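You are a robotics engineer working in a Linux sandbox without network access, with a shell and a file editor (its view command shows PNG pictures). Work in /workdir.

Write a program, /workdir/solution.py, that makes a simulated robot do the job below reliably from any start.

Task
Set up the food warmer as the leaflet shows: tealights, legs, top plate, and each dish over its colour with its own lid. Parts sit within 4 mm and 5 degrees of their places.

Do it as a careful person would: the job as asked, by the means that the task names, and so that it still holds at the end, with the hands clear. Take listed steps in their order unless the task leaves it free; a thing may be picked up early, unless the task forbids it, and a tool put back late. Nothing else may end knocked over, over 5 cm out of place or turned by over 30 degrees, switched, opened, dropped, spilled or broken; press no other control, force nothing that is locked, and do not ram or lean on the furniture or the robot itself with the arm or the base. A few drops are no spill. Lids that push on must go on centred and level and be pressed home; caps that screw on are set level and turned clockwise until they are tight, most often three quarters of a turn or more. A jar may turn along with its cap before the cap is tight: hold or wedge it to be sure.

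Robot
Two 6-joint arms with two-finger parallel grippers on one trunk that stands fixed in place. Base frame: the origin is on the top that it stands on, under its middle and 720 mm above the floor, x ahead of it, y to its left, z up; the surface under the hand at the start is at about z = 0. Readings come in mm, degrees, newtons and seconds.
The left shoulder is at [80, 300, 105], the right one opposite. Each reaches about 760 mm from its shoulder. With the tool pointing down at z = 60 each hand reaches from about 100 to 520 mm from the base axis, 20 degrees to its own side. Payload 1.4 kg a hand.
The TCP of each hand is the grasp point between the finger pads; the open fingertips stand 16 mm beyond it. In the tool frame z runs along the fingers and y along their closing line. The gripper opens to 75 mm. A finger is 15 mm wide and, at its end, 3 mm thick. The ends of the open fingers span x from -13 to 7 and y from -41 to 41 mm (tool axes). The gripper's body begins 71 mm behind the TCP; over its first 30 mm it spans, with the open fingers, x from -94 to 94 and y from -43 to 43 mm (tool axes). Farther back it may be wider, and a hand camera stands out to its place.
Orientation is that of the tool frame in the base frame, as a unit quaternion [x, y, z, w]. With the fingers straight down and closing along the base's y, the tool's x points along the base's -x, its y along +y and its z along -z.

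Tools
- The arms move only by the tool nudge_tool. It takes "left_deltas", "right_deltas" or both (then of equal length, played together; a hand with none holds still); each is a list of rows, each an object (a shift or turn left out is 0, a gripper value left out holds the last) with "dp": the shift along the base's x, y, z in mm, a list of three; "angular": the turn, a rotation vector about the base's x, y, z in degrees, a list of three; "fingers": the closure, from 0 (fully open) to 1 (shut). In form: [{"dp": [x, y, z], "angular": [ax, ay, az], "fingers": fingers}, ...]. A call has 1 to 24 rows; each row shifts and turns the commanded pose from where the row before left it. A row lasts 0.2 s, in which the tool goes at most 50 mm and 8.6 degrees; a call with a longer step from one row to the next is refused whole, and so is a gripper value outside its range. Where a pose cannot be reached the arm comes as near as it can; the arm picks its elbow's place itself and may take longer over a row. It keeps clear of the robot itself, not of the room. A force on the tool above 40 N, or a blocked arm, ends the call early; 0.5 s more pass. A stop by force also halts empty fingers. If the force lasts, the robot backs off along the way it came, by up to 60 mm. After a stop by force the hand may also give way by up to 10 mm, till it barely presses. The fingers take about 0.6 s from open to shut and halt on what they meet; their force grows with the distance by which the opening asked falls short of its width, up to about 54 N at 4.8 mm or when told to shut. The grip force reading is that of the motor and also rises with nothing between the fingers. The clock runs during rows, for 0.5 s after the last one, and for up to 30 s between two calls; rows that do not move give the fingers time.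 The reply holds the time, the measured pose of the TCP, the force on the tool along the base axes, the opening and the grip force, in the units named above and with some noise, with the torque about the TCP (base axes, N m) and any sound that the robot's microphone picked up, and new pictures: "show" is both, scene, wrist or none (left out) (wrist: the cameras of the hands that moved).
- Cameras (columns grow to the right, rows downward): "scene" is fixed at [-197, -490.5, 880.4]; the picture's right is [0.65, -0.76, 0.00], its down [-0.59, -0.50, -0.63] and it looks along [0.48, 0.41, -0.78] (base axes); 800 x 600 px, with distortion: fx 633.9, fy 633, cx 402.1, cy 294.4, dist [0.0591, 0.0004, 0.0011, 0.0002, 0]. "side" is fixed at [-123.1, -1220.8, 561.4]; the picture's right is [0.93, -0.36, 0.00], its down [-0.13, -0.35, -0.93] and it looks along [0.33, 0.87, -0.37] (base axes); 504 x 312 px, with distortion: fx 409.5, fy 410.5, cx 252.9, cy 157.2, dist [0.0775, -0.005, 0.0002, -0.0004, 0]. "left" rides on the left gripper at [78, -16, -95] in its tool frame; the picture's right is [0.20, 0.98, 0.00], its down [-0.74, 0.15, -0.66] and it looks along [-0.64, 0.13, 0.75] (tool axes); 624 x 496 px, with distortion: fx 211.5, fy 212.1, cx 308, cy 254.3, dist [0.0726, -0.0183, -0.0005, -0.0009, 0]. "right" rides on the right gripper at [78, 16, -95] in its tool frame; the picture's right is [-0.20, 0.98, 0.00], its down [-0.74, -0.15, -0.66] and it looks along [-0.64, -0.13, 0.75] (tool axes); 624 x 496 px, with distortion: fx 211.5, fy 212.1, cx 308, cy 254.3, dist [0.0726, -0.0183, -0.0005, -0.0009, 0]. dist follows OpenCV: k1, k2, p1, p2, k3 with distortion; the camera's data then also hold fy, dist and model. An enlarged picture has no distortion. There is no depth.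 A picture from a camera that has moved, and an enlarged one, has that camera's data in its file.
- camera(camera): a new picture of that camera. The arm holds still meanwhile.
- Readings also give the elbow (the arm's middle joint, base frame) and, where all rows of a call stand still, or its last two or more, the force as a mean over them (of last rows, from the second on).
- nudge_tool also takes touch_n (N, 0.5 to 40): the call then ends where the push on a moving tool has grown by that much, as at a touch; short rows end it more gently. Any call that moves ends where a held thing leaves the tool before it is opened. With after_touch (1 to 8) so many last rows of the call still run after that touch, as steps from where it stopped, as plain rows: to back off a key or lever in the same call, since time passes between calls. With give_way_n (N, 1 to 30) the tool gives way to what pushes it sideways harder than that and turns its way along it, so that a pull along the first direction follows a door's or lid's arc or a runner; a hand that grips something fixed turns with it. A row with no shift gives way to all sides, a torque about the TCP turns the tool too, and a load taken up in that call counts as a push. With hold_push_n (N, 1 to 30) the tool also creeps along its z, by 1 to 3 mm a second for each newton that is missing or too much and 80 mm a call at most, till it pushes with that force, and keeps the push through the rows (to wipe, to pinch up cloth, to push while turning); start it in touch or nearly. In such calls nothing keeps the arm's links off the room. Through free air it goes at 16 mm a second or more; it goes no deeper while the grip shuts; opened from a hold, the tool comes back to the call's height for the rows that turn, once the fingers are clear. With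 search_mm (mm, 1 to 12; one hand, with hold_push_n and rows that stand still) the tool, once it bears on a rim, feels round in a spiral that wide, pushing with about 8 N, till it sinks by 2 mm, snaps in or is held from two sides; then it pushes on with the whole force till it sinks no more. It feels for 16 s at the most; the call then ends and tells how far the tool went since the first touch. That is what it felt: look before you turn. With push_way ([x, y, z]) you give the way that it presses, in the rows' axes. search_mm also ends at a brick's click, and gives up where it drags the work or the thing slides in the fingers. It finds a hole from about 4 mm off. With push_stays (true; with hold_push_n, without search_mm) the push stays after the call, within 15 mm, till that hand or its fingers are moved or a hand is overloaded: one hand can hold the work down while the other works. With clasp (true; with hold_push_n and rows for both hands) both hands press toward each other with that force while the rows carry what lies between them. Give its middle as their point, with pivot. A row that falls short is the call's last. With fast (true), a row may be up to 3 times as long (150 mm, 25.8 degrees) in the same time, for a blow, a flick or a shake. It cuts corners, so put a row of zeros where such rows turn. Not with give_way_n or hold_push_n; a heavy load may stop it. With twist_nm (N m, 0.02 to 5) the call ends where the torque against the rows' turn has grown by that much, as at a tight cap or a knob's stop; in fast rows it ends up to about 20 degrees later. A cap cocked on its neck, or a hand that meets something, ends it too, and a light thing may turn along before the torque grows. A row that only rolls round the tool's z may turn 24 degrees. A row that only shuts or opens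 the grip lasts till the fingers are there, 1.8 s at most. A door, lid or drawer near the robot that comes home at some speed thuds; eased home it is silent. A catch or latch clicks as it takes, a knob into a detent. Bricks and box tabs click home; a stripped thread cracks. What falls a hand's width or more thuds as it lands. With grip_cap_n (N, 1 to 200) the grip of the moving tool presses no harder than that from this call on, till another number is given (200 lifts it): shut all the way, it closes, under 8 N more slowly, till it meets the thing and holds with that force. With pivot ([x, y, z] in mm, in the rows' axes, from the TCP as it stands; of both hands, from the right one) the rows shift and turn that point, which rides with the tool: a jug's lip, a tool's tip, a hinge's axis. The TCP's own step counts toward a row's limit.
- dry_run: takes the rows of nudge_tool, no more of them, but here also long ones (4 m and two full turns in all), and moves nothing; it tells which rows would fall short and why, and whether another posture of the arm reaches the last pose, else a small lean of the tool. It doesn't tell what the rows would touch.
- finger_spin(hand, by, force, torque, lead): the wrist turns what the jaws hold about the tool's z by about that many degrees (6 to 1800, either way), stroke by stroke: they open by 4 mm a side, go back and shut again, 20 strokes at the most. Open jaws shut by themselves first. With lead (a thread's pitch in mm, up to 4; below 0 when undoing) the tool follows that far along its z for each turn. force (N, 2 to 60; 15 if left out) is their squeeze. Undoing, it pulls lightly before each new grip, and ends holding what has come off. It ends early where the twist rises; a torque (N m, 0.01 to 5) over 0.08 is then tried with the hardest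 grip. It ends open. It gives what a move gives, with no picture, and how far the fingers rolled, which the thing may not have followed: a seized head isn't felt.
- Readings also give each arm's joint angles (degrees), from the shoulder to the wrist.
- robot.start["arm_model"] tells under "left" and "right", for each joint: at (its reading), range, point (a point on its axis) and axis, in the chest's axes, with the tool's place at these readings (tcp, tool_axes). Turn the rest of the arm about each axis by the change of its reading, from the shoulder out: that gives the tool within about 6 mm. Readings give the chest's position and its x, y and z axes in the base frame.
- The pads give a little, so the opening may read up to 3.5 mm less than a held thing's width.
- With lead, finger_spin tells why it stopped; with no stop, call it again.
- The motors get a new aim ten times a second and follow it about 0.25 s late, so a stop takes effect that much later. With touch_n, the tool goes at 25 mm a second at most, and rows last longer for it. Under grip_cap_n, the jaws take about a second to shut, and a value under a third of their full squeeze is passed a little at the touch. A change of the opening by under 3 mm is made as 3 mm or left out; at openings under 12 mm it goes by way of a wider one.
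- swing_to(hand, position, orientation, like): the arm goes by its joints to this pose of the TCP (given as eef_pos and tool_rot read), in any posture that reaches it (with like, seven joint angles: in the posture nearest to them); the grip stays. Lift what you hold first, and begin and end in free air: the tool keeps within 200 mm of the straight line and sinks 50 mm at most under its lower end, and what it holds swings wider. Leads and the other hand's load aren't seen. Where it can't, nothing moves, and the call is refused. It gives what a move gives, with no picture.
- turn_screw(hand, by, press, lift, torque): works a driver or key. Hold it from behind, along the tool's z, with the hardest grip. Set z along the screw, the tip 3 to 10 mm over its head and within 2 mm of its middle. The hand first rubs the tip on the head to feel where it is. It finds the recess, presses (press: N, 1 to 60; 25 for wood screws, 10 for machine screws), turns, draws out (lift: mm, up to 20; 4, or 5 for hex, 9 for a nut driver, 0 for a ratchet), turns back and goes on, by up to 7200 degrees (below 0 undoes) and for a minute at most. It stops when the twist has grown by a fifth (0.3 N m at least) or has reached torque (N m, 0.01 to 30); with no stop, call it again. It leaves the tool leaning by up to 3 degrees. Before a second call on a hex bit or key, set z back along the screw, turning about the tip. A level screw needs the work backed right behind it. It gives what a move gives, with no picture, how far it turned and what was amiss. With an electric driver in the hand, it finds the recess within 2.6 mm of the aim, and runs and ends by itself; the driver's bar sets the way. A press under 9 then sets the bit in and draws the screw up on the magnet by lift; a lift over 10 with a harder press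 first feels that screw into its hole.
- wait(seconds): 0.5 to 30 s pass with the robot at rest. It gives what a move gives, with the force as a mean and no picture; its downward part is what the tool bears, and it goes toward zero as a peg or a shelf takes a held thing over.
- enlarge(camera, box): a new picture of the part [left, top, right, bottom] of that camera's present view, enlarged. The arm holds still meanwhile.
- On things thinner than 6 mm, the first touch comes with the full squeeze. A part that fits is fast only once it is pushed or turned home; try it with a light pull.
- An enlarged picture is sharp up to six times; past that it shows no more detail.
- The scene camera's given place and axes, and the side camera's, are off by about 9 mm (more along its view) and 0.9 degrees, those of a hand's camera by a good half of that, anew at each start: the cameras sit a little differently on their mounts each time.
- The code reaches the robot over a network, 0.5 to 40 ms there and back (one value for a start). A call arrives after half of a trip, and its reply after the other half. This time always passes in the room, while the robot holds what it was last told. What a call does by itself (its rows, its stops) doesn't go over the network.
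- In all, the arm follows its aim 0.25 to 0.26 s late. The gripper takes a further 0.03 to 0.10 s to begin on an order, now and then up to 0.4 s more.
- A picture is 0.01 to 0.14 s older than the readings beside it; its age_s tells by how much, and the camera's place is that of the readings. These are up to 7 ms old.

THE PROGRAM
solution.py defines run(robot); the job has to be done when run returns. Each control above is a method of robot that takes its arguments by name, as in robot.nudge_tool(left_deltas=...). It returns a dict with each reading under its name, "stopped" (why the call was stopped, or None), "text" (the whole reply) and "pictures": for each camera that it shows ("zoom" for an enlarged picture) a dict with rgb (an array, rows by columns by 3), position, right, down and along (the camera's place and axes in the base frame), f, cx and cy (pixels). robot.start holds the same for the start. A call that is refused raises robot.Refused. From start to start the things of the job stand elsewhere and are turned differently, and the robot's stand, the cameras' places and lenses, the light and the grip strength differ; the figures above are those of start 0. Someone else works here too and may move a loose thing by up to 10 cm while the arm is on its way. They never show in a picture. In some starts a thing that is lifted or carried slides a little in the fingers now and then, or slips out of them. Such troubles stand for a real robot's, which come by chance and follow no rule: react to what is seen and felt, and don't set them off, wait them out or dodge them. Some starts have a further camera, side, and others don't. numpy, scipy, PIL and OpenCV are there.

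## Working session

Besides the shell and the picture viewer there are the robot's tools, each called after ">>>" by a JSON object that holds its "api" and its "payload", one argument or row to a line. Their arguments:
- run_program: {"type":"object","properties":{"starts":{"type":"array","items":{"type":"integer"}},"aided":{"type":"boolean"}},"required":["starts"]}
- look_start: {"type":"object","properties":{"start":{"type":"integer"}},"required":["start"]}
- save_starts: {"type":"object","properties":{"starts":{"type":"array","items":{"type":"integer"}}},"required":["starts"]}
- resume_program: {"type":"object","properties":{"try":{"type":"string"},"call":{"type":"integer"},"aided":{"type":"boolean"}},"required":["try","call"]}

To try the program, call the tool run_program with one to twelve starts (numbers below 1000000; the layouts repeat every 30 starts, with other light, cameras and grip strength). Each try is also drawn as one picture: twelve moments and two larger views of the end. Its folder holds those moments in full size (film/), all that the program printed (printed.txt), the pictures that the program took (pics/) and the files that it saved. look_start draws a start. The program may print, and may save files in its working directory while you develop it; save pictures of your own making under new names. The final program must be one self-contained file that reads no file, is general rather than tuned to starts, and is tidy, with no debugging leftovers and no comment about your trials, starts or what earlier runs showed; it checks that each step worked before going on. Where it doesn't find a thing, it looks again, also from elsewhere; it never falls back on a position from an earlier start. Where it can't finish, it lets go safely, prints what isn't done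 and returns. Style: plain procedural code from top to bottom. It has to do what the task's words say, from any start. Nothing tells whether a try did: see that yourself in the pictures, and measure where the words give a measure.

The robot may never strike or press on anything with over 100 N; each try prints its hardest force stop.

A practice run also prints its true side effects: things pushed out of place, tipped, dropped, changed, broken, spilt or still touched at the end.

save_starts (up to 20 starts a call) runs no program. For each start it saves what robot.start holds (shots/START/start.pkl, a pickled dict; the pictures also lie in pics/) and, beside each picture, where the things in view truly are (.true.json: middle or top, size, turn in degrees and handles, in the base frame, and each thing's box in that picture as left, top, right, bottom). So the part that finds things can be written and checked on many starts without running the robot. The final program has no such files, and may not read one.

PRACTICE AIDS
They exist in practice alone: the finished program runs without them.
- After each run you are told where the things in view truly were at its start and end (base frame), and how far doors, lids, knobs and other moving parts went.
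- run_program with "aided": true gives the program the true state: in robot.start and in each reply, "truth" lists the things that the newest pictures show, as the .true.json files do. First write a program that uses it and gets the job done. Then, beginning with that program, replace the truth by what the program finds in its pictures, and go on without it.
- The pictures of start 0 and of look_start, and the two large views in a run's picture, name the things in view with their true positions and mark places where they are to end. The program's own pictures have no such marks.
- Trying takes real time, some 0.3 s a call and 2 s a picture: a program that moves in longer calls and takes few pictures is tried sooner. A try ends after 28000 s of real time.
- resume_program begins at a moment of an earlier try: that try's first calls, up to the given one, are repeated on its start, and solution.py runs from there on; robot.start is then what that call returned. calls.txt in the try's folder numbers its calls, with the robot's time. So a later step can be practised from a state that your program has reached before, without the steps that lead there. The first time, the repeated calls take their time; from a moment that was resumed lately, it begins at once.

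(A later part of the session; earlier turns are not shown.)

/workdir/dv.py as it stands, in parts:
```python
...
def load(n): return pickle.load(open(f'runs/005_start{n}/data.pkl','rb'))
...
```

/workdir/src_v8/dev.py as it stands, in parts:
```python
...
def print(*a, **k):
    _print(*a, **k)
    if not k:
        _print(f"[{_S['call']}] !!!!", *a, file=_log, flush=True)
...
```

>>> {"api": "run_program", "payload": {
  "starts": [93,94,95,96,97,98,99,100,101,102,103,104]
}}

```text
start 93: the program ran to its end; ended at 948 s after 599 calls; force stops 0; side effects: none; picture: runs/032_start93/film.png
truly, at the start (base frame, mm): warmer leg middle [441.0, 215.0, 53.0], turned 0.0 degrees; warmer leg middle [441.0, 338.0, 53.0], turned 0.0 degrees; top plate middle [406.0, -190.0, 40.0], turned -90.0 degrees; tealight middle [473.0, 40.0, 16.0], turned -90.0 degrees; red dish middle [221.0, 185.0, 27.0], turned -90.0 degrees; red dish lid middle [331.0, -450.0, 29.0], turned -90.0 degrees; tealight middle [473.0, 112.0, 16.0], turned -90.0 degrees; yellow dish middle [346.0, 205.0, 27.0], turned -90.0 degrees; yellow dish lid middle [445.0, -450.0, 29.0], turned -90.0 degrees; tealight middle [371.0, 325.0, 16.0], turned -90.0 degrees; green dish middle [271.0, 315.0, 27.0], turned -90.0 degrees; green dish lid middle [217.0, -450.0, 29.0], turned -90.0 degrees; warmer base middle [241.0, -190.0, 21.0], turned -90.0 degrees; warmer parts board middle [331.0, -60.0, 10.0], turned -90.0 degrees; blue drying cloth middle [602.0, -497.0, 22.0], its own corners [[544.0, -388.0, 1.0], [603.0, -503.0, 1.0], [513.0, -625.0, 13.0], [666.0, -511.0, 1.0]], 18% lying open; food warmer leaflet middle [599.0, -60.0, 133.0], turned -90.0 degrees
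truly, at the end (base frame, mm): warmer leg middle [240.0, -348.0, 66.0], turned -90.0 degrees; warmer leg middle [241.0, -32.0, 66.0], turned -90.0 degrees; top plate middle [240.0, -189.0, 117.0], turned -90.0 degrees; tealight middle [241.0, -288.0, 30.0], turned -155.0 degrees; red dish middle [239.0, -93.0, 86.0], turned -161.0 degrees; red dish lid middle [239.0, -92.0, 119.0], turned -35.0 degrees; tealight middle [241.0, -191.0, 30.0], turned -101.0 degrees; yellow dish middle [241.0, -188.0, 86.0], turned -131.0 degrees; yellow dish lid middle [241.0, -190.0, 119.0], turned 13.0 degrees; tealight middle [240.0, -92.0, 30.0], turned 108.0 degrees; green dish middle [241.0, -288.0, 86.0], turned -153.0 degrees; green dish lid middle [241.0, -288.0, 119.0], turned -55.0 degrees; warmer base middle [241.0, -190.0, 21.0], turned -90.0 degrees; blue drying cloth middle [602.0, -497.0, 22.0], its own corners [[544.0, -388.0, 1.0], [603.0, -503.0, 1.0], [513.0, -625.0, 13.0], [666.0, -511.0, 1.0]], 18% lying open; warmer parts board middle [331.0, -60.0, 10.0], turned -90.0 degrees
Setback: the green lid has been moved.
The food warmer is set up.

start 94: the program ran to its end; ended at 1012 s after 624 calls; force stops 0; side effects: none; picture: runs/032_start94/film.png
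truly, at the start (base frame, mm): warmer leg middle [441.0, 215.0, 53.0], turned 0.0 degrees; warmer leg middle [441.0, 338.0, 53.0], turned 0.0 degrees; top plate middle [406.0, -190.0, 40.0], turned -90.0 degrees; tealight middle [473.0, 40.0, 16.0], turned -90.0 degrees; red dish middle [221.0, 185.0, 27.0], turned -90.0 degrees; red dish lid middle [331.0, -450.0, 29.0], turned -90.0 degrees; tealight middle [473.0, 112.0, 16.0], turned -90.0 degrees; yellow dish middle [346.0, 205.0, 27.0], turned -90.0 degrees; yellow dish lid middle [445.0, -450.0, 29.0], turned -90.0 degrees; tealight middle [371.0, 325.0, 16.0], turned -90.0 degrees; green dish middle [271.0, 315.0, 27.0], turned -90.0 degrees; green dish lid middle [217.0, -450.0, 29.0], turned -90.0 degrees; warmer base middle [241.0, -190.0, 21.0], turned -90.0 degrees; warmer parts board middle [331.0, -60.0, 10.0], turned -90.0 degrees; blue drying cloth middle [602.0, -497.0, 22.0], its own corners [[544.0, -388.0, 1.0], [603.0, -503.0, 1.0], [513.0, -625.0, 13.0], [666.0, -511.0, 1.0]], 18% lying open; food warmer leaflet middle [599.0, -60.0, 133.0], turned -90.0 degrees
truly, at the end (base frame, mm): warmer leg middle [241.0, -348.0, 66.0], turned -90.0 degrees; warmer leg middle [240.0, -32.0, 66.0], turned -90.0 degrees; top plate middle [240.0, -190.0, 117.0], turned -90.0 degrees; tealight middle [241.0, -287.0, 30.0], turned -156.0 degrees; red dish middle [238.0, -92.0, 86.0], turned -173.0 degrees; red dish lid middle [239.0, -92.0, 119.0], turned -34.0 degrees; tealight middle [241.0, -190.0, 30.0], turned -100.0 degrees; yellow dish middle [241.0, -189.0, 86.0], turned -121.0 degrees; yellow dish lid middle [241.0, -189.0, 119.0], turned 7.0 degrees; green dish middle [242.0, -288.0, 86.0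], turned -142.0 degrees; green dish lid middle [241.0, -289.0, 119.0], turned -65.0 degrees; warmer base middle [241.0, -190.0, 21.0], turned -90.0 degrees; blue drying cloth middle [602.0, -497.0, 22.0], its own corners [[544.0, -388.0, 1.0], [603.0, -503.0, 1.0], [513.0, -625.0, 13.0], [666.0, -511.0, 1.0]], 18% lying open; warmer parts board middle [331.0, -60.0, 10.0], turned -90.0 degrees
The food warmer is set up.

start 95: the program ran to its end; ended at 1060 s after 663 calls; force stops 0; side effects: none; picture: runs/032_start95/film.png
truly, at the start (base frame, mm): warmer leg middle [441.0, 215.0, 53.0], turned 0.0 degrees; warmer leg middle [441.0, 338.0, 53.0], turned 0.0 degrees; top plate middle [406.0, -190.0, 40.0], turned -90.0 degrees; tealight middle [473.0, 40.0, 16.0], turned -90.0 degrees; red dish middle [221.0, 185.0, 27.0], turned -90.0 degrees; red dish lid middle [331.0, -450.0, 29.0], turned -90.0 degrees; tealight middle [473.0, 112.0, 16.0], turned -90.0 degrees; yellow dish middle [346.0, 205.0, 27.0], turned -90.0 degrees; yellow dish lid middle [445.0, -450.0, 29.0], turned -90.0 degrees; tealight middle [371.0, 325.0, 16.0], turned -90.0 degrees; green dish middle [271.0, 315.0, 27.0], turned -90.0 degrees; green dish lid middle [217.0, -450.0, 29.0], turned -90.0 degrees; warmer base middle [241.0, -190.0, 21.0], turned -90.0 degrees; warmer parts board middle [331.0, -60.0, 10.0], turned -90.0 degrees; blue drying cloth middle [602.0, -497.0, 22.0], its own corners [[544.0, -388.0, 1.0], [603.0, -503.0, 1.0], [513.0, -625.0, 13.0], [666.0, -511.0, 1.0]], 18% lying open; food warmer leaflet middle [605.0, -40.0, 133.0], turned -90.0 degrees
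truly, at the end (base frame, mm): warmer leg middle [240.0, -348.0, 66.0], turned -90.0 degrees; warmer leg middle [240.0, -32.0, 66.0], turned -90.0 degrees; top plate middle [240.0, -190.0, 117.0], turned -90.0 degrees; tealight middle [241.0, -287.0, 30.0], turned 123.0 degrees; red dish middle [241.0, -91.0, 86.0], turned -51.0 degrees; red dish lid middle [240.0, -93.0, 119.0], turned -30.0 degrees; tealight middle [241.0, -190.0, 30.0], turned -77.0 degrees; yellow dish middle [241.0, -190.0, 86.0], turned -118.0 degrees; yellow dish lid middle [241.0, -189.0, 119.0], turned 12.0 degrees; tealight middle [240.0, -92.0, 30.0], turned 108.0 degrees; green dish middle [241.0, -288.0, 86.0], turned -143.0 degrees; green dish lid middle [240.0, -288.0, 119.0], turned -60.0 degrees; warmer base middle [241.0, -190.0, 21.0], turned -90.0 degrees; blue drying cloth middle [602.0, -497.0, 22.0], its own corners [[544.0, -388.0, 1.0], [603.0, -503.0, 1.0], [513.0, -625.0, 13.0], [666.0, -511.0, 1.0]], 18% lying open; warmer parts board middle [331.0, -60.0, 10.0], turned -90.0 degrees
Setback: the leg 1 slid in the fingers and has been put back.
The food warmer is set up.

start 96: the program ran to its end; ended at 1000 s after 631 calls; force stops 0; side effects: none; picture: runs/032_start96/film.png
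truly, at the start (base frame, mm): warmer leg middle [441.0, 215.0, 53.0], turned 0.0 degrees; warmer leg middle [441.0, 338.0, 53.0], turned 0.0 degrees; top plate middle [406.0, -190.0, 40.0], turned -90.0 degrees; tealight middle [473.0, 40.0, 16.0], turned -90.0 degrees; red dish middle [221.0, 185.0, 27.0], turned -90.0 degrees; red dish lid middle [331.0, -450.0, 29.0], turned -90.0 degrees; tealight middle [473.0, 112.0, 16.0], turned -90.0 degrees; yellow dish middle [346.0, 205.0, 27.0], turned -90.0 degrees; yellow dish lid middle [445.0, -450.0, 29.0], turned -90.0 degrees; tealight middle [371.0, 325.0, 16.0], turned -90.0 degrees; green dish middle [271.0, 315.0, 27.0], turned -90.0 degrees; green dish lid middle [217.0, -450.0, 29.0], turned -90.0 degrees; warmer base middle [241.0, -190.0, 21.0], turned -90.0 degrees; warmer parts board middle [331.0, -60.0, 10.0], turned -90.0 degrees; blue drying cloth middle [602.0, -497.0, 22.0], its own corners [[544.0, -388.0, 1.0], [603.0, -503.0, 1.0], [513.0, -625.0, 13.0], [666.0, -511.0, 1.0]], 18% lying open; food warmer leaflet middle [599.0, -60.0, 133.0], turned -90.0 degrees
truly, at the end (base frame, mm): warmer leg middle [241.0, -348.0, 66.0], turned -90.0 degrees; warmer leg middle [241.0, -32.0, 66.0], turned -90.0 degrees; top plate middle [240.0, -190.0, 117.0], turned -90.0 degrees; tealight middle [241.0, -288.0, 30.0], turned 120.0 degrees; red dish middle [240.0, -91.0, 86.0], turned -54.0 degrees; red dish lid middle [239.0, -93.0, 119.0], turned -36.0 degrees; tealight middle [241.0, -191.0, 30.0], turned -146.0 degrees; yellow dish middle [241.0, -190.0, 86.0], turned -120.0 degrees; yellow dish lid middle [242.0, -190.0, 119.0], turned 11.0 degrees; tealight middle [240.0, -92.0, 30.0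], turned 105.0 degrees; green dish middle [243.0, -288.0, 86.0], turned -135.0 degrees; green dish lid middle [242.0, -289.0, 119.0], turned -54.0 degrees; warmer base middle [241.0, -190.0, 21.0], turned -90.0 degrees; warmer parts board middle [331.0, -60.0, 10.0], turned -90.0 degrees; blue drying cloth middle [602.0, -497.0, 22.0], its own corners [[544.0, -388.0, 1.0], [603.0, -503.0, 1.0], [513.0, -625.0, 13.0], [666.0, -511.0, 1.0]], 18% lying open
Setback: the tealight 2 has been moved.
The food warmer is set up.

start 97: the program ran to its end; ended at 1068 s after 688 calls; force stops 0; side effects: none; picture: runs/032_start97/film.png
truly, at the start (base frame, mm): warmer leg middle [441.0, 215.0, 53.0], turned 0.0 degrees; warmer leg middle [441.0, 338.0, 53.0], turned 0.0 degrees; top plate middle [406.0, -190.0, 40.0], turned -90.0 degrees; tealight middle [473.0, 40.0, 16.0], turned -90.0 degrees; red dish middle [221.0, 185.0, 27.0], turned -90.0 degrees; red dish lid middle [331.0, -450.0, 29.0], turned -90.0 degrees; tealight middle [473.0, 112.0, 16.0], turned -90.0 degrees; yellow dish middle [346.0, 205.0, 27.0], turned -90.0 degrees; yellow dish lid middle [445.0, -450.0, 29.0], turned -90.0 degrees; tealight middle [371.0, 325.0, 16.0], turned -90.0 degrees; green dish middle [271.0, 315.0, 27.0], turned -90.0 degrees; green dish lid middle [217.0, -450.0, 29.0], turned -90.0 degrees; warmer base middle [241.0, -190.0, 21.0], turned -90.0 degrees; warmer parts board middle [331.0, -60.0, 10.0], turned -90.0 degrees; food warmer leaflet middle [605.0, -73.0, 133.0], turned -89.0 degrees; blue drying cloth middle [602.0, -497.0, 22.0], its own corners [[544.0, -388.0, 1.0], [603.0, -503.0, 1.0], [513.0, -625.0, 13.0], [666.0, -511.0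, 1.0]], 18% lying open
truly, at the end (base frame, mm): warmer leg middle [241.0, -348.0, 66.0], turned -90.0 degrees; warmer leg middle [242.0, -33.0, 66.0], turned 90.0 degrees; top plate middle [241.0, -191.0, 117.0], turned -90.0 degrees; tealight middle [242.0, -288.0, 30.0], turned 121.0 degrees; red dish middle [242.0, -93.0, 86.0], turned -81.0 degrees; red dish lid middle [242.0, -93.0, 119.0], turned -31.0 degrees; tealight middle [241.0, -190.0, 30.0], turned -109.0 degrees; yellow dish middle [242.0, -190.0, 86.0], turned -119.0 degrees; yellow dish lid middle [243.0, -190.0, 119.0], turned 11.0 degrees; tealight middle [240.0, -92.0, 30.0], turned 108.0 degrees; green dish middle [242.0, -289.0, 86.0], turned -144.0 degrees; green dish lid middle [241.0, -288.0, 119.0], turned -48.0 degrees; warmer base middle [241.0, -190.0, 21.0], turned -90.0 degrees; warmer parts board middle [331.0, -60.0, 10.0], turned -90.0 degrees; blue drying cloth middle [602.0, -497.0, 22.0], its own corners [[544.0, -388.0, 1.0], [603.0, -503.0, 1.0], [513.0, -625.0, 13.0], [666.0, -511.0, 1.0]], 18% lying open
The food warmer is set up.

start 98: the program ran to its end; ended at 1133 s after 747 calls; force stops 0; side effects: none; picture: runs/032_start98/film.png
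truly, at the start (base frame, mm): warmer leg middle [441.0, 215.0, 53.0], turned 0.0 degrees; warmer leg middle [441.0, 338.0, 53.0], turned 0.0 degrees; top plate middle [406.0, -190.0, 40.0], turned -90.0 degrees; tealight middle [473.0, 40.0, 16.0], turned -90.0 degrees; red dish middle [221.0, 185.0, 27.0], turned -90.0 degrees; red dish lid middle [331.0, -450.0, 29.0], turned -90.0 degrees; tealight middle [473.0, 112.0, 16.0], turned -90.0 degrees; yellow dish middle [346.0, 205.0, 27.0], turned -90.0 degrees; yellow dish lid middle [445.0, -450.0, 29.0], turned -90.0 degrees; tealight middle [371.0, 325.0, 16.0], turned -90.0 degrees; green dish middle [271.0, 315.0, 27.0], turned -90.0 degrees; green dish lid middle [217.0, -450.0, 29.0], turned -90.0 degrees; warmer base middle [241.0, -190.0, 21.0], turned -90.0 degrees; warmer parts board middle [331.0, -60.0, 10.0], turned -90.0 degrees; blue drying cloth middle [602.0, -497.0, 22.0], its own corners [[544.0, -388.0, 1.0], [603.0, -503.0, 1.0], [513.0, -625.0, 13.0], [666.0, -511.0, 1.0]], 18% lying open; food warmer leaflet middle [599.0, -60.0, 133.0], turned -90.0 degrees
truly, at the end (base frame, mm): warmer leg middle [241.0, -348.0, 66.0], turned -90.0 degrees; warmer leg middle [242.0, -32.0, 66.0], turned -90.0 degrees; top plate middle [240.0, -190.0, 117.0], turned -90.0 degrees; tealight middle [241.0, -288.0, 30.0], turned -170.0 degrees; red dish middle [242.0, -91.0, 86.0], turned -133.0 degrees; red dish lid middle [240.0, -92.0, 119.0], turned -29.0 degrees; tealight middle [242.0, -191.0, 30.0], turned -84.0 degrees; yellow dish middle [242.0, -189.0, 86.0], turned -126.0 degrees; yellow dish lid middle [242.0, -190.0, 119.0], turned -60.0 degrees; tealight middle [241.0, -92.0, 30.0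], turned 114.0 degrees; green dish middle [241.0, -288.0, 86.0], turned -138.0 degrees; green dish lid middle [241.0, -289.0, 119.0], turned -66.0 degrees; warmer base middle [241.0, -190.0, 21.0], turned -90.0 degrees; warmer parts board middle [331.0, -60.0, 10.0], turned -90.0 degrees; blue drying cloth middle [602.0, -497.0, 22.0], its own corners [[544.0, -388.0, 1.0], [603.0, -503.0, 1.0], [513.0, -625.0, 13.0], [666.0, -511.0, 1.0]], 18% lying open
The food warmer is set up.

start 99: the program ran to its end; ended at 999 s after 620 calls; force stops 0; side effects: none; picture: runs/032_start99/film.png
truly, at the start (base frame, mm): warmer leg middle [441.0, 215.0, 53.0], turned 0.0 degrees; warmer leg middle [441.0, 338.0, 53.0], turned 0.0 degrees; top plate middle [406.0, -190.0, 40.0], turned -90.0 degrees; tealight middle [473.0, 40.0, 16.0], turned -90.0 degrees; red dish middle [221.0, 185.0, 27.0], turned -90.0 degrees; red dish lid middle [331.0, -450.0, 29.0], turned -90.0 degrees; tealight middle [473.0, 112.0, 16.0], turned -90.0 degrees; yellow dish middle [346.0, 205.0, 27.0], turned -90.0 degrees; yellow dish lid middle [445.0, -450.0, 29.0], turned -90.0 degrees; tealight middle [371.0, 325.0, 16.0], turned -90.0 degrees; green dish middle [271.0, 315.0, 27.0], turned -90.0 degrees; green dish lid middle [217.0, -450.0, 29.0], turned -90.0 degrees; warmer base middle [241.0, -190.0, 21.0], turned -90.0 degrees; warmer parts board middle [331.0, -60.0, 10.0], turned -90.0 degrees; blue drying cloth middle [602.0, -497.0, 22.0], its own corners [[544.0, -388.0, 1.0], [603.0, -503.0, 1.0], [513.0, -625.0, 13.0], [666.0, -511.0, 1.0]], 18% lying open; food warmer leaflet middle [599.0, -60.0, 133.0], turned -90.0 degrees
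truly, at the end (base frame, mm): warmer leg middle [241.0, -348.0, 66.0], turned -90.0 degrees; warmer leg middle [241.0, -32.0, 66.0], turned -90.0 degrees; top plate middle [240.0, -189.0, 117.0], turned -90.0 degrees; tealight middle [241.0, -288.0, 30.0], turned 126.0 degrees; red dish middle [241.0, -90.0, 86.0], turned -155.0 degrees; red dish lid middle [240.0, -91.0, 119.0], turned -29.0 degrees; tealight middle [242.0, -190.0, 30.0], turned -98.0 degrees; yellow dish middle [242.0, -190.0, 86.0], turned -113.0 degrees; yellow dish lid middle [242.0, -190.0, 119.0], turned -59.0 degrees; tealight middle [240.0, -92.0, 30.0], turned 108.0 degrees; green dish middle [243.0, -289.0, 86.0], turned -159.0 degrees; green dish lid middle [243.0, -289.0, 119.0], turned -53.0 degrees; warmer base middle [241.0, -190.0, 21.0], turned -90.0 degrees; warmer parts board middle [331.0, -60.0, 10.0], turned -90.0 degrees; blue drying cloth middle [602.0, -497.0, 22.0], its own corners [[544.0, -388.0, 1.0], [603.0, -503.0, 1.0], [513.0, -625.0, 13.0], [666.0, -511.0, 1.0]], 18% lying open
Setback: the yellow lid isn't where it was.
The food warmer is set up.

start 100: the program ran to its end; ended at 1025 s after 650 calls; force stops 0; side effects: none; picture: runs/032_start100/film.png
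truly, at the start (base frame, mm): warmer leg middle [441.0, 215.0, 53.0], turned 0.0 degrees; warmer leg middle [441.0, 338.0, 53.0], turned 0.0 degrees; top plate middle [406.0, -190.0, 40.0], turned -90.0 degrees; tealight middle [473.0, 40.0, 16.0], turned -90.0 degrees; red dish middle [221.0, 185.0, 27.0], turned -90.0 degrees; red dish lid middle [331.0, -450.0, 29.0], turned -90.0 degrees; tealight middle [473.0, 112.0, 16.0], turned -90.0 degrees; yellow dish middle [346.0, 205.0, 27.0], turned -90.0 degrees; yellow dish lid middle [445.0, -450.0, 29.0], turned -90.0 degrees; tealight middle [371.0, 325.0, 16.0], turned -90.0 degrees; green dish middle [271.0, 315.0, 27.0], turned -90.0 degrees; green dish lid middle [217.0, -450.0, 29.0], turned -90.0 degrees; warmer base middle [241.0, -190.0, 21.0], turned -90.0 degrees; warmer parts board middle [331.0, -60.0, 10.0], turned -90.0 degrees; blue drying cloth middle [602.0, -497.0, 22.0], its own corners [[544.0, -388.0, 1.0], [603.0, -503.0, 1.0], [513.0, -625.0, 13.0], [666.0, -511.0, 1.0]], 18% lying open; food warmer leaflet middle [609.0, -54.0, 133.0], turned -90.0 degrees
truly, at the end (base frame, mm): warmer leg middle [242.0, -348.0, 66.0], turned -90.0 degrees; warmer leg middle [241.0, -32.0, 66.0], turned -90.0 degrees; top plate middle [240.0, -189.0, 117.0], turned -90.0 degrees; tealight middle [241.0, -288.0, 30.0], turned 127.0 degrees; red dish middle [242.0, -93.0, 86.0], turned -155.0 degrees; red dish lid middle [242.0, -94.0, 119.0], turned -29.0 degrees; tealight middle [241.0, -191.0, 30.0], turned -77.0 degrees; yellow dish middle [241.0, -189.0, 86.0], turned -123.0 degrees; yellow dish lid middle [242.0, -190.0, 119.0], turned -60.0 degrees; tealight middle [241.0, -92.0, 30.0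], turned 108.0 degrees; green dish middle [242.0, -289.0, 86.0], turned -148.0 degrees; green dish lid middle [241.0, -288.0, 119.0], turned -65.0 degrees; warmer base middle [241.0, -190.0, 21.0], turned -90.0 degrees; warmer parts board middle [331.0, -60.0, 10.0], turned -90.0 degrees; blue drying cloth middle [602.0, -497.0, 22.0], its own corners [[544.0, -388.0, 1.0], [603.0, -503.0, 1.0], [513.0, -625.0, 13.0], [666.0, -511.0, 1.0]], 18% lying open
The food warmer is set up.

start 101: the program ran to its end; ended at 1156 s after 733 calls; force stops 0; side effects: none; picture: runs/032_start101/film.png
truly, at the start (base frame, mm): warmer leg middle [441.0, 215.0, 53.0], turned 0.0 degrees; warmer leg middle [441.0, 338.0, 53.0], turned 0.0 degrees; top plate middle [406.0, -190.0, 40.0], turned -90.0 degrees; tealight middle [473.0, 40.0, 16.0], turned -90.0 degrees; red dish middle [221.0, 185.0, 27.0], turned -90.0 degrees; red dish lid middle [331.0, -450.0, 29.0], turned -90.0 degrees; tealight middle [473.0, 112.0, 16.0], turned -90.0 degrees; yellow dish middle [346.0, 205.0, 27.0], turned -90.0 degrees; yellow dish lid middle [445.0, -450.0, 29.0], turned -90.0 degrees; tealight middle [371.0, 325.0, 16.0], turned -90.0 degrees; green dish middle [271.0, 315.0, 27.0], turned -90.0 degrees; green dish lid middle [217.0, -450.0, 29.0], turned -90.0 degrees; warmer base middle [241.0, -190.0, 21.0], turned -90.0 degrees; warmer parts board middle [331.0, -60.0, 10.0], turned -90.0 degrees; blue drying cloth middle [602.0, -497.0, 22.0], its own corners [[544.0, -388.0, 1.0], [603.0, -503.0, 1.0], [513.0, -625.0, 13.0], [666.0, -511.0, 1.0]], 18% lying open; food warmer leaflet middle [599.0, -56.0, 133.0], turned -90.0 degrees
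truly, at the end (base frame, mm): warmer leg middle [240.0, -348.0, 66.0], turned -90.0 degrees; warmer leg middle [241.0, -32.0, 66.0], turned -90.0 degrees; top plate middle [240.0, -190.0, 117.0], turned -90.0 degrees; tealight middle [241.0, -288.0, 30.0], turned -173.0 degrees; red dish middle [242.0, -92.0, 86.0], turned -66.0 degrees; red dish lid middle [241.0, -92.0, 119.0], turned -36.0 degrees; tealight middle [241.0, -191.0, 30.0], turned -94.0 degrees; yellow dish middle [242.0, -190.0, 86.0], turned -118.0 degrees; yellow dish lid middle [241.0, -191.0, 119.0], turned 7.0 degrees; tealight middle [241.0, -93.0, 30.0], turned 107.0 degrees; green dish middle [240.0, -289.0, 86.0], turned -151.0 degrees; green dish lid middle [241.0, -288.0, 119.0], turned -53.0 degrees; warmer base middle [241.0, -190.0, 21.0], turned -90.0 degrees; blue drying cloth middle [602.0, -497.0, 22.0], its own corners [[544.0, -388.0, 1.0], [603.0, -503.0, 1.0], [513.0, -625.0, 13.0], [666.0, -511.0, 1.0]], 18% lying open; warmer parts board middle [331.0, -60.0, 10.0], turned -90.0 degrees
Setback: the leg 1 slid in the fingers and has been put back.
Setback: the green dish slipped out of the right hand.
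The food warmer is set up.

start 102: the program ran to its end; ended at 1005 s after 628 calls; force stops 0; side effects: none; picture: runs/032_start102/film.png
truly, at the start (base frame, mm): warmer leg middle [441.0, 215.0, 53.0], turned 0.0 degrees; warmer leg middle [441.0, 338.0, 53.0], turned 0.0 degrees; top plate middle [406.0, -190.0, 40.0], turned -90.0 degrees; tealight middle [473.0, 40.0, 16.0], turned -90.0 degrees; red dish middle [221.0, 185.0, 27.0], turned -90.0 degrees; red dish lid middle [331.0, -450.0, 29.0], turned -90.0 degrees; tealight middle [473.0, 112.0, 16.0], turned -90.0 degrees; yellow dish middle [346.0, 205.0, 27.0], turned -90.0 degrees; yellow dish lid middle [445.0, -450.0, 29.0], turned -90.0 degrees; tealight middle [371.0, 325.0, 16.0], turned -90.0 degrees; green dish middle [271.0, 315.0, 27.0], turned -90.0 degrees; green dish lid middle [217.0, -450.0, 29.0], turned -90.0 degrees; warmer base middle [241.0, -190.0, 21.0], turned -90.0 degrees; warmer parts board middle [331.0, -60.0, 10.0], turned -90.0 degrees; blue drying cloth middle [602.0, -497.0, 22.0], its own corners [[544.0, -388.0, 1.0], [603.0, -503.0, 1.0], [513.0, -625.0, 13.0], [666.0, -511.0, 1.0]], 18% lying open; food warmer leaflet middle [599.0, -60.0, 133.0], turned -90.0 degrees
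truly, at the end (base frame, mm): warmer leg middle [241.0, -348.0, 66.0], turned -90.0 degrees; warmer leg middle [241.0, -32.0, 66.0], turned 90.0 degrees; top plate middle [240.0, -190.0, 117.0], turned -90.0 degrees; tealight middle [241.0, -288.0, 30.0], turned 118.0 degrees; red dish middle [239.0, -91.0, 86.0], turned -53.0 degrees; red dish lid middle [241.0, -93.0, 119.0], turned -37.0 degrees; tealight middle [241.0, -190.0, 30.0], turned -61.0 degrees; yellow dish middle [241.0, -191.0, 86.0], turned -138.0 degrees; yellow dish lid middle [242.0, -190.0, 119.0], turned 10.0 degrees; tealight middle [242.0, -92.0, 30.0], turned 107.0 degrees; green dish middle [242.0, -288.0, 86.0], turned -136.0 degrees; green dish lid middle [242.0, -289.0, 119.0], turned -55.0 degrees; warmer base middle [241.0, -190.0, 21.0], turned -90.0 degrees; blue drying cloth middle [602.0, -497.0, 22.0], its own corners [[544.0, -388.0, 1.0], [603.0, -503.0, 1.0], [513.0, -625.0, 13.0], [666.0, -511.0, 1.0]], 18% lying open; warmer parts board middle [331.0, -60.0, 10.0], turned -90.0 degrees
The food warmer is set up.

start 103: the program ran to its end; ended at 978 s after 636 calls; force stops 0; side effects: none; picture: runs/032_start103/film.png
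truly, at the start (base frame, mm): warmer leg middle [441.0, 215.0, 53.0], turned 0.0 degrees; warmer leg middle [441.0, 338.0, 53.0], turned 0.0 degrees; top plate middle [406.0, -190.0, 40.0], turned -90.0 degrees; tealight middle [473.0, 40.0, 16.0], turned -90.0 degrees; red dish middle [221.0, 185.0, 27.0], turned -90.0 degrees; red dish lid middle [331.0, -450.0, 29.0], turned -90.0 degrees; tealight middle [473.0, 112.0, 16.0], turned -90.0 degrees; yellow dish middle [346.0, 205.0, 27.0], turned -90.0 degrees; yellow dish lid middle [445.0, -450.0, 29.0], turned -90.0 degrees; tealight middle [371.0, 325.0, 16.0], turned -90.0 degrees; green dish middle [271.0, 315.0, 27.0], turned -90.0 degrees; green dish lid middle [217.0, -450.0, 29.0], turned -90.0 degrees; warmer base middle [241.0, -190.0, 21.0], turned -90.0 degrees; warmer parts board middle [331.0, -60.0, 10.0], turned -90.0 degrees; blue drying cloth middle [602.0, -497.0, 22.0], its own corners [[544.0, -388.0, 1.0], [603.0, -503.0, 1.0], [513.0, -625.0, 13.0], [666.0, -511.0, 1.0]], 18% lying open; food warmer leaflet middle [605.0, -36.0, 133.0], turned -89.0 degrees
truly, at the end (base frame, mm): warmer leg middle [242.0, -348.0, 66.0], turned -90.0 degrees; warmer leg middle [241.0, -32.0, 66.0], turned -90.0 degrees; top plate middle [241.0, -190.0, 117.0], turned -90.0 degrees; tealight middle [241.0, -288.0, 30.0], turned -155.0 degrees; red dish middle [240.0, -92.0, 86.0], turned -178.0 degrees; red dish lid middle [241.0, -92.0, 119.0], turned -29.0 degrees; tealight middle [241.0, -190.0, 30.0], turned -71.0 degrees; yellow dish middle [242.0, -189.0, 86.0], turned -107.0 degrees; yellow dish lid middle [241.0, -190.0, 119.0], turned 7.0 degrees; tealight middle [240.0, -92.0, 30.0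], turned 109.0 degrees; green dish middle [242.0, -286.0, 86.0], turned -132.0 degrees; green dish lid middle [241.0, -288.0, 119.0], turned -47.0 degrees; warmer base middle [241.0, -190.0, 21.0], turned -90.0 degrees; warmer parts board middle [331.0, -60.0, 10.0], turned -90.0 degrees; blue drying cloth middle [602.0, -497.0, 22.0], its own corners [[544.0, -388.0, 1.0], [603.0, -503.0, 1.0], [513.0, -625.0, 13.0], [666.0, -511.0, 1.0]], 18% lying open
The food warmer is set up.

start 104: the program ran to its end; ended at 1000 s after 645 calls; force stops 0; side effects: none; picture: runs/032_start104/film.png
truly, at the start (base frame, mm): warmer leg middle [441.0, 215.0, 53.0], turned 0.0 degrees; warmer leg middle [441.0, 338.0, 53.0], turned 0.0 degrees; top plate middle [406.0, -190.0, 40.0], turned -90.0 degrees; tealight middle [473.0, 40.0, 16.0], turned -90.0 degrees; red dish middle [221.0, 185.0, 27.0], turned -90.0 degrees; red dish lid middle [331.0, -450.0, 29.0], turned -90.0 degrees; tealight middle [473.0, 112.0, 16.0], turned -90.0 degrees; yellow dish middle [346.0, 205.0, 27.0], turned -90.0 degrees; yellow dish lid middle [445.0, -450.0, 29.0], turned -90.0 degrees; tealight middle [371.0, 325.0, 16.0], turned -90.0 degrees; green dish middle [271.0, 315.0, 27.0], turned -90.0 degrees; green dish lid middle [217.0, -450.0, 29.0], turned -90.0 degrees; warmer base middle [241.0, -190.0, 21.0], turned -90.0 degrees; warmer parts board middle [331.0, -60.0, 10.0], turned -90.0 degrees; blue drying cloth middle [602.0, -497.0, 22.0], its own corners [[544.0, -388.0, 1.0], [603.0, -503.0, 1.0], [513.0, -625.0, 13.0], [666.0, -511.0, 1.0]], 18% lying open; food warmer leaflet middle [609.0, -35.0, 133.0], turned -90.0 degrees
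truly, at the end (base frame, mm): warmer leg middle [241.0, -348.0, 66.0], turned -90.0 degrees; warmer leg middle [241.0, -33.0, 66.0], turned -90.0 degrees; top plate middle [240.0, -191.0, 117.0], turned -90.0 degrees; tealight middle [241.0, -288.0, 30.0], turned 101.0 degrees; red dish middle [241.0, -92.0, 86.0], turned -50.0 degrees; red dish lid middle [241.0, -92.0, 119.0], turned -24.0 degrees; tealight middle [241.0, -190.0, 30.0], turned -126.0 degrees; yellow dish middle [242.0, -190.0, 86.0], turned -136.0 degrees; yellow dish lid middle [242.0, -190.0, 119.0], turned 12.0 degrees; tealight middle [240.0, -92.0, 30.0], turned 108.0 degrees; green dish middle [242.0, -287.0, 86.0], turned -146.0 degrees; green dish lid middle [243.0, -287.0, 119.0], turned -42.0 degrees; warmer base middle [241.0, -190.0, 21.0], turned -90.0 degrees; blue drying cloth middle [602.0, -497.0, 22.0], its own corners [[544.0, -388.0, 1.0], [603.0, -503.0, 1.0], [513.0, -625.0, 13.0], [666.0, -511.0, 1.0]], 18% lying open; warmer parts board middle [331.0, -60.0, 10.0], turned -90.0 degrees
The food warmer is set up.
```

```bash
cd /workdir; cmp solution.py runs/032_start94/solution.py && echo same; ls runs/032_start94 runs/032_start94/film; ls runs/032_start94/pics | wc -l; ls runs/032_start94/pics | tail -20; grep -n "#" solution.py | grep -v -- "-----" | cut -c1-170
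```

```text
same
runs/032_start94:
calls.txt
film
film.png
pics
printed.txt
solution.py

runs/032_start94/film:
00_0s.png
01_36s.png
02_91s.png
03_130s.png
04_173s.png
05_249s.png
06_313s.png
07_432s.png
08_541s.png
09_750s.png
10_876s.png
11_1012s.png
242
650_right.json
650_right.png
654_left.json
654_left.png
656_left.json
656_left.png
659_left.json
659_left.png
661_left.json
661_left.png
665_right.json
665_right.png
667_right.json
667_right.png
669_right.json
669_right.png
671_right.json
671_right.png
673_right.json
673_right.png
77:# For each paint its usual colour, and how far its brightness and its two colour balances stray from that.
155:# A part's own frame has its origin under its middle. Board, base and plate are long along y, a leg along x.
202:# The room that a part takes, as upright blocks: x, y, half length, half width, rounding, bottom, top.
203:# The first block of the board, the base and the plate is a floor that the fingertips may come down to.
216:# Where a part's own paint should (weight > 0) and shouldn't show: weight, height, a rectangle (x, y, half length,
217:# half width) and the band of distances from that rectangle's border.
231:# A finger's cross sections in the tool frame: z, from x, to x, and from y, to y beyond its pad.
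408:    # Blur swells the small bright disc of a tealight, unless its edge is placed by the amount of light.
473:# How far a pose may be off: x, y, z in mm, then the turns about x, y, z in degrees.
483:# The same for a thing between the fingers, about the grasp point and in the tool's axes.
488:# And for the plate that hangs by one handle, about that handle and in the plate's axes.
690:# An arm's errors: an offset at each joint and a steady shift, then the drift of the hand that these leave unexplained.
1093:# Posts from which a hand camera overlooks the board: radius, bearing, height and lean.
1293:# How each part is held: the openings that may read on it, the opening that passes over it, how far beside its middle,
1294:# how far the fingers may be canted toward that side, how high above its foot their tips end, the point of the tool
1295:# that meets it, and the squeeze. Last, how far above its seat it first meets what guides it.
1303:# Where a part that has fallen over can be held: the point between the pads, and the closing line's angle from y.
1304:# A leg that lies flat offers only its pins.
1308:# A tealight's ring is a close fit. One edge is dipped in and set on the floor, and the other then follows it.
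1311:# The heights at which an arm's own column narrows, and its radius below and above them.
```

View /workdir/runs/032_start94/film.png

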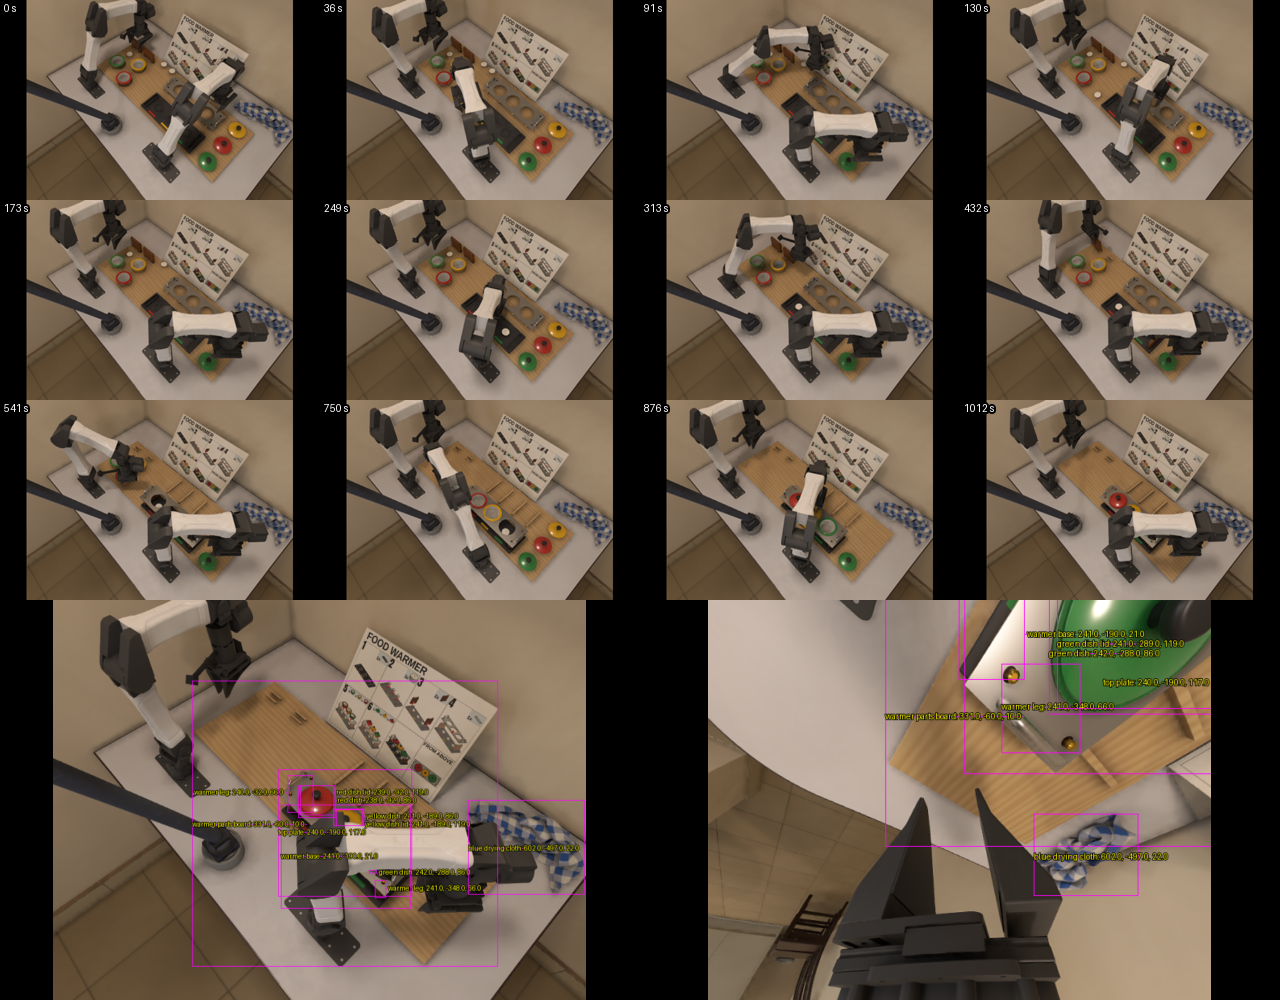

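```bash
cd /workdir; python3 - <<'E'
import glob,json,numpy as np
from PIL import Image, ImageDraw
d='runs/032_start94/pics/'
rows=[]
for f in sorted(glob.glob(d+'*.json')):
    j=json.load(open(f))
    if 'left' not in f and 'right' not in f: continue
    p=np.array(j['position']);v=np.array([241,-92,38])-p
    c=np.array([j['right'],j['down'],j['along']])@v
    f_=j.get('f',j.get('fx'))
    if c[2]>0:
        u,w=j['cx']+f_*c[0]/c[2],j['cy']+f_*c[1]/c[2]
        if 40<u<580 and 30<w<330 and np.linalg.norm(v)<300: rows.append((f,int(u),int(w),int(np.linalg.norm(v))))
for r in rows: print(r)
sel=rows[::max(1,len(rows)//12)][:12]
M=Image.new('RGB',(4*360,3*300))
for i,(f,u,w,_) in enumerate(sel):
    im=Image.open(f[:-5]+'.png').convert('RGB').crop((u-120,w-100,u+120,w+100)).resize((360,300),Image.LANCZOS)
    ImageDraw.Draw(im).text((4,4),f.split('/')[-1],fill=(255,255,0))
    M.paste(im,(i%4*360,i//4*300))
M.save('tmp/s94_tealight.png')
E
```

```text
('runs/032_start94/pics/020_right.json', 548, 101, 295)
('runs/032_start94/pics/022_right.json', 395, 210, 267)
('runs/032_start94/pics/025_right.json', 279, 237, 271)
('runs/032_start94/pics/047_left.json', 267, 284, 252)
('runs/032_start94/pics/050_left.json', 264, 295, 249)
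('runs/032_start94/pics/067_left.json', 267, 277, 257)
('runs/032_start94/pics/076_right.json', 64, 44, 170)
('runs/032_start94/pics/118_left.json', 260, 312, 244)
('runs/032_start94/pics/120_left.json', 259, 319, 240)
('runs/032_start94/pics/133_left.json', 262, 303, 250)
('runs/032_start94/pics/142_right.json', 69, 49, 169)
('runs/032_start94/pics/151_right.json', 433, 238, 189)
('runs/032_start94/pics/154_right.json', 437, 246, 187)
('runs/032_start94/pics/163_right.json', 422, 220, 204)
('runs/032_start94/pics/179_left.json', 335, 217, 143)
('runs/032_start94/pics/181_left.json', 337, 215, 141)
('runs/032_start94/pics/191_left.json', 339, 184, 164)
('runs/032_start94/pics/207_left.json', 310, 296, 274)
('runs/032_start94/pics/211_left.json', 311, 312, 261)
('runs/032_start94/pics/229_left.json', 310, 293, 274)
('runs/032_start94/pics/283_left.json', 264, 184, 210)
('runs/032_start94/pics/286_left.json', 257, 200, 184)
('runs/032_start94/pics/298_left.json', 265, 186, 209)
('runs/032_start94/pics/321_left.json', 303, 142, 246)
('runs/032_start94/pics/326_left.json', 300, 144, 240)
('runs/032_start94/pics/349_left.json', 309, 140, 252)
('runs/032_start94/pics/365_left.json', 324, 132, 254)
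('runs/032_start94/pics/369_left.json', 337, 153, 223)
('runs/032_start94/pics/390_left.json', 326, 148, 229)
('runs/032_start94/pics/404_left.json', 157, 255, 268)
('runs/032_start94/pics/406_left.json', 157, 261, 265)
('runs/032_start94/pics/427_left.json', 167, 254, 270)
('runs/032_start94/pics/443_right.json', 334, 230, 275)
('runs/032_start94/pics/446_right.json', 337, 242, 264)
('runs/032_start94/pics/467_right.json', 343, 239, 263)
('runs/032_start94/pics/483_left.json', 160, 259, 270)
('runs/032_start94/pics/485_left.json', 162, 260, 264)
('runs/032_start94/pics/497_left.json', 172, 254, 271)
('runs/032_start94/pics/554_right.json', 304, 176, 230)
('runs/032_start94/pics/556_right.json', 304, 178, 223)
('runs/032_start94/pics/571_right.json', 303, 167, 234)
('runs/032_start94/pics/585_right.json', 385, 190, 271)
('runs/032_start94/pics/587_right.json', 390, 197, 254)
('runs/032_start94/pics/602_right.json', 385, 188, 265)
('runs/032_start94/pics/617_right.json', 510, 142, 289)
('runs/032_start94/pics/638_left.json', 43, 49, 284)
('runs/032_start94/pics/646_right.json', 391, 199, 275)
('runs/032_start94/pics/648_right.json', 282, 242, 274)
('runs/032_start94/pics/661_left.json', 45, 54, 284)
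('runs/032_start94/pics/669_right.json', 391, 199, 278)
('runs/032_start94/pics/671_right.json', 283, 241, 272)
```

View /workdir/tmp/s94_tealight.png

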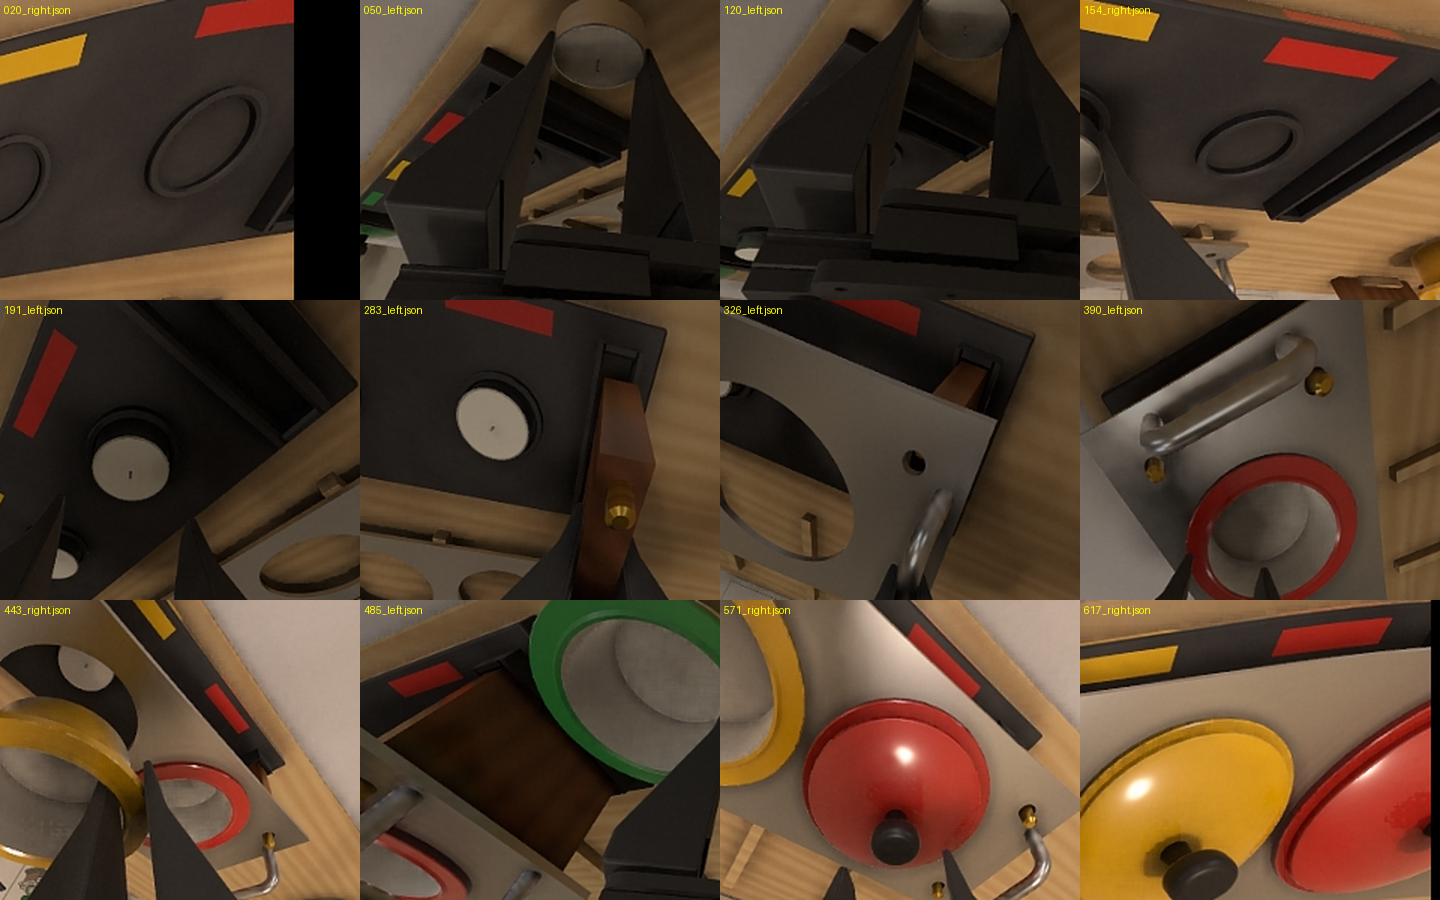

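```bash
cd /workdir; python3 - <<'E'
from PIL import Image, ImageDraw
d='runs/032_start94/pics/'
sel=[('191_left',339,184),('286_left',257,200),('298_left',265,186),('369_left',337,153)]
M=Image.new('RGB',(2*600,2*450))
for i,(f,u,w) in enumerate(sel):
    im=Image.open(d+f+'.png').convert('RGB').crop((u-80,w-60,u+80,w+60)).resize((600,450),Image.LANCZOS)
    im=im.point(lambda v:int(255*(v/255)**0.6))
    ImageDraw.Draw(im).text((4,4),f,fill=(255,255,0))
    M.paste(im,(i%2*600,i//2*450))
M.save('tmp/s94_tealight2.png')
E
```

```text
(no output)
```

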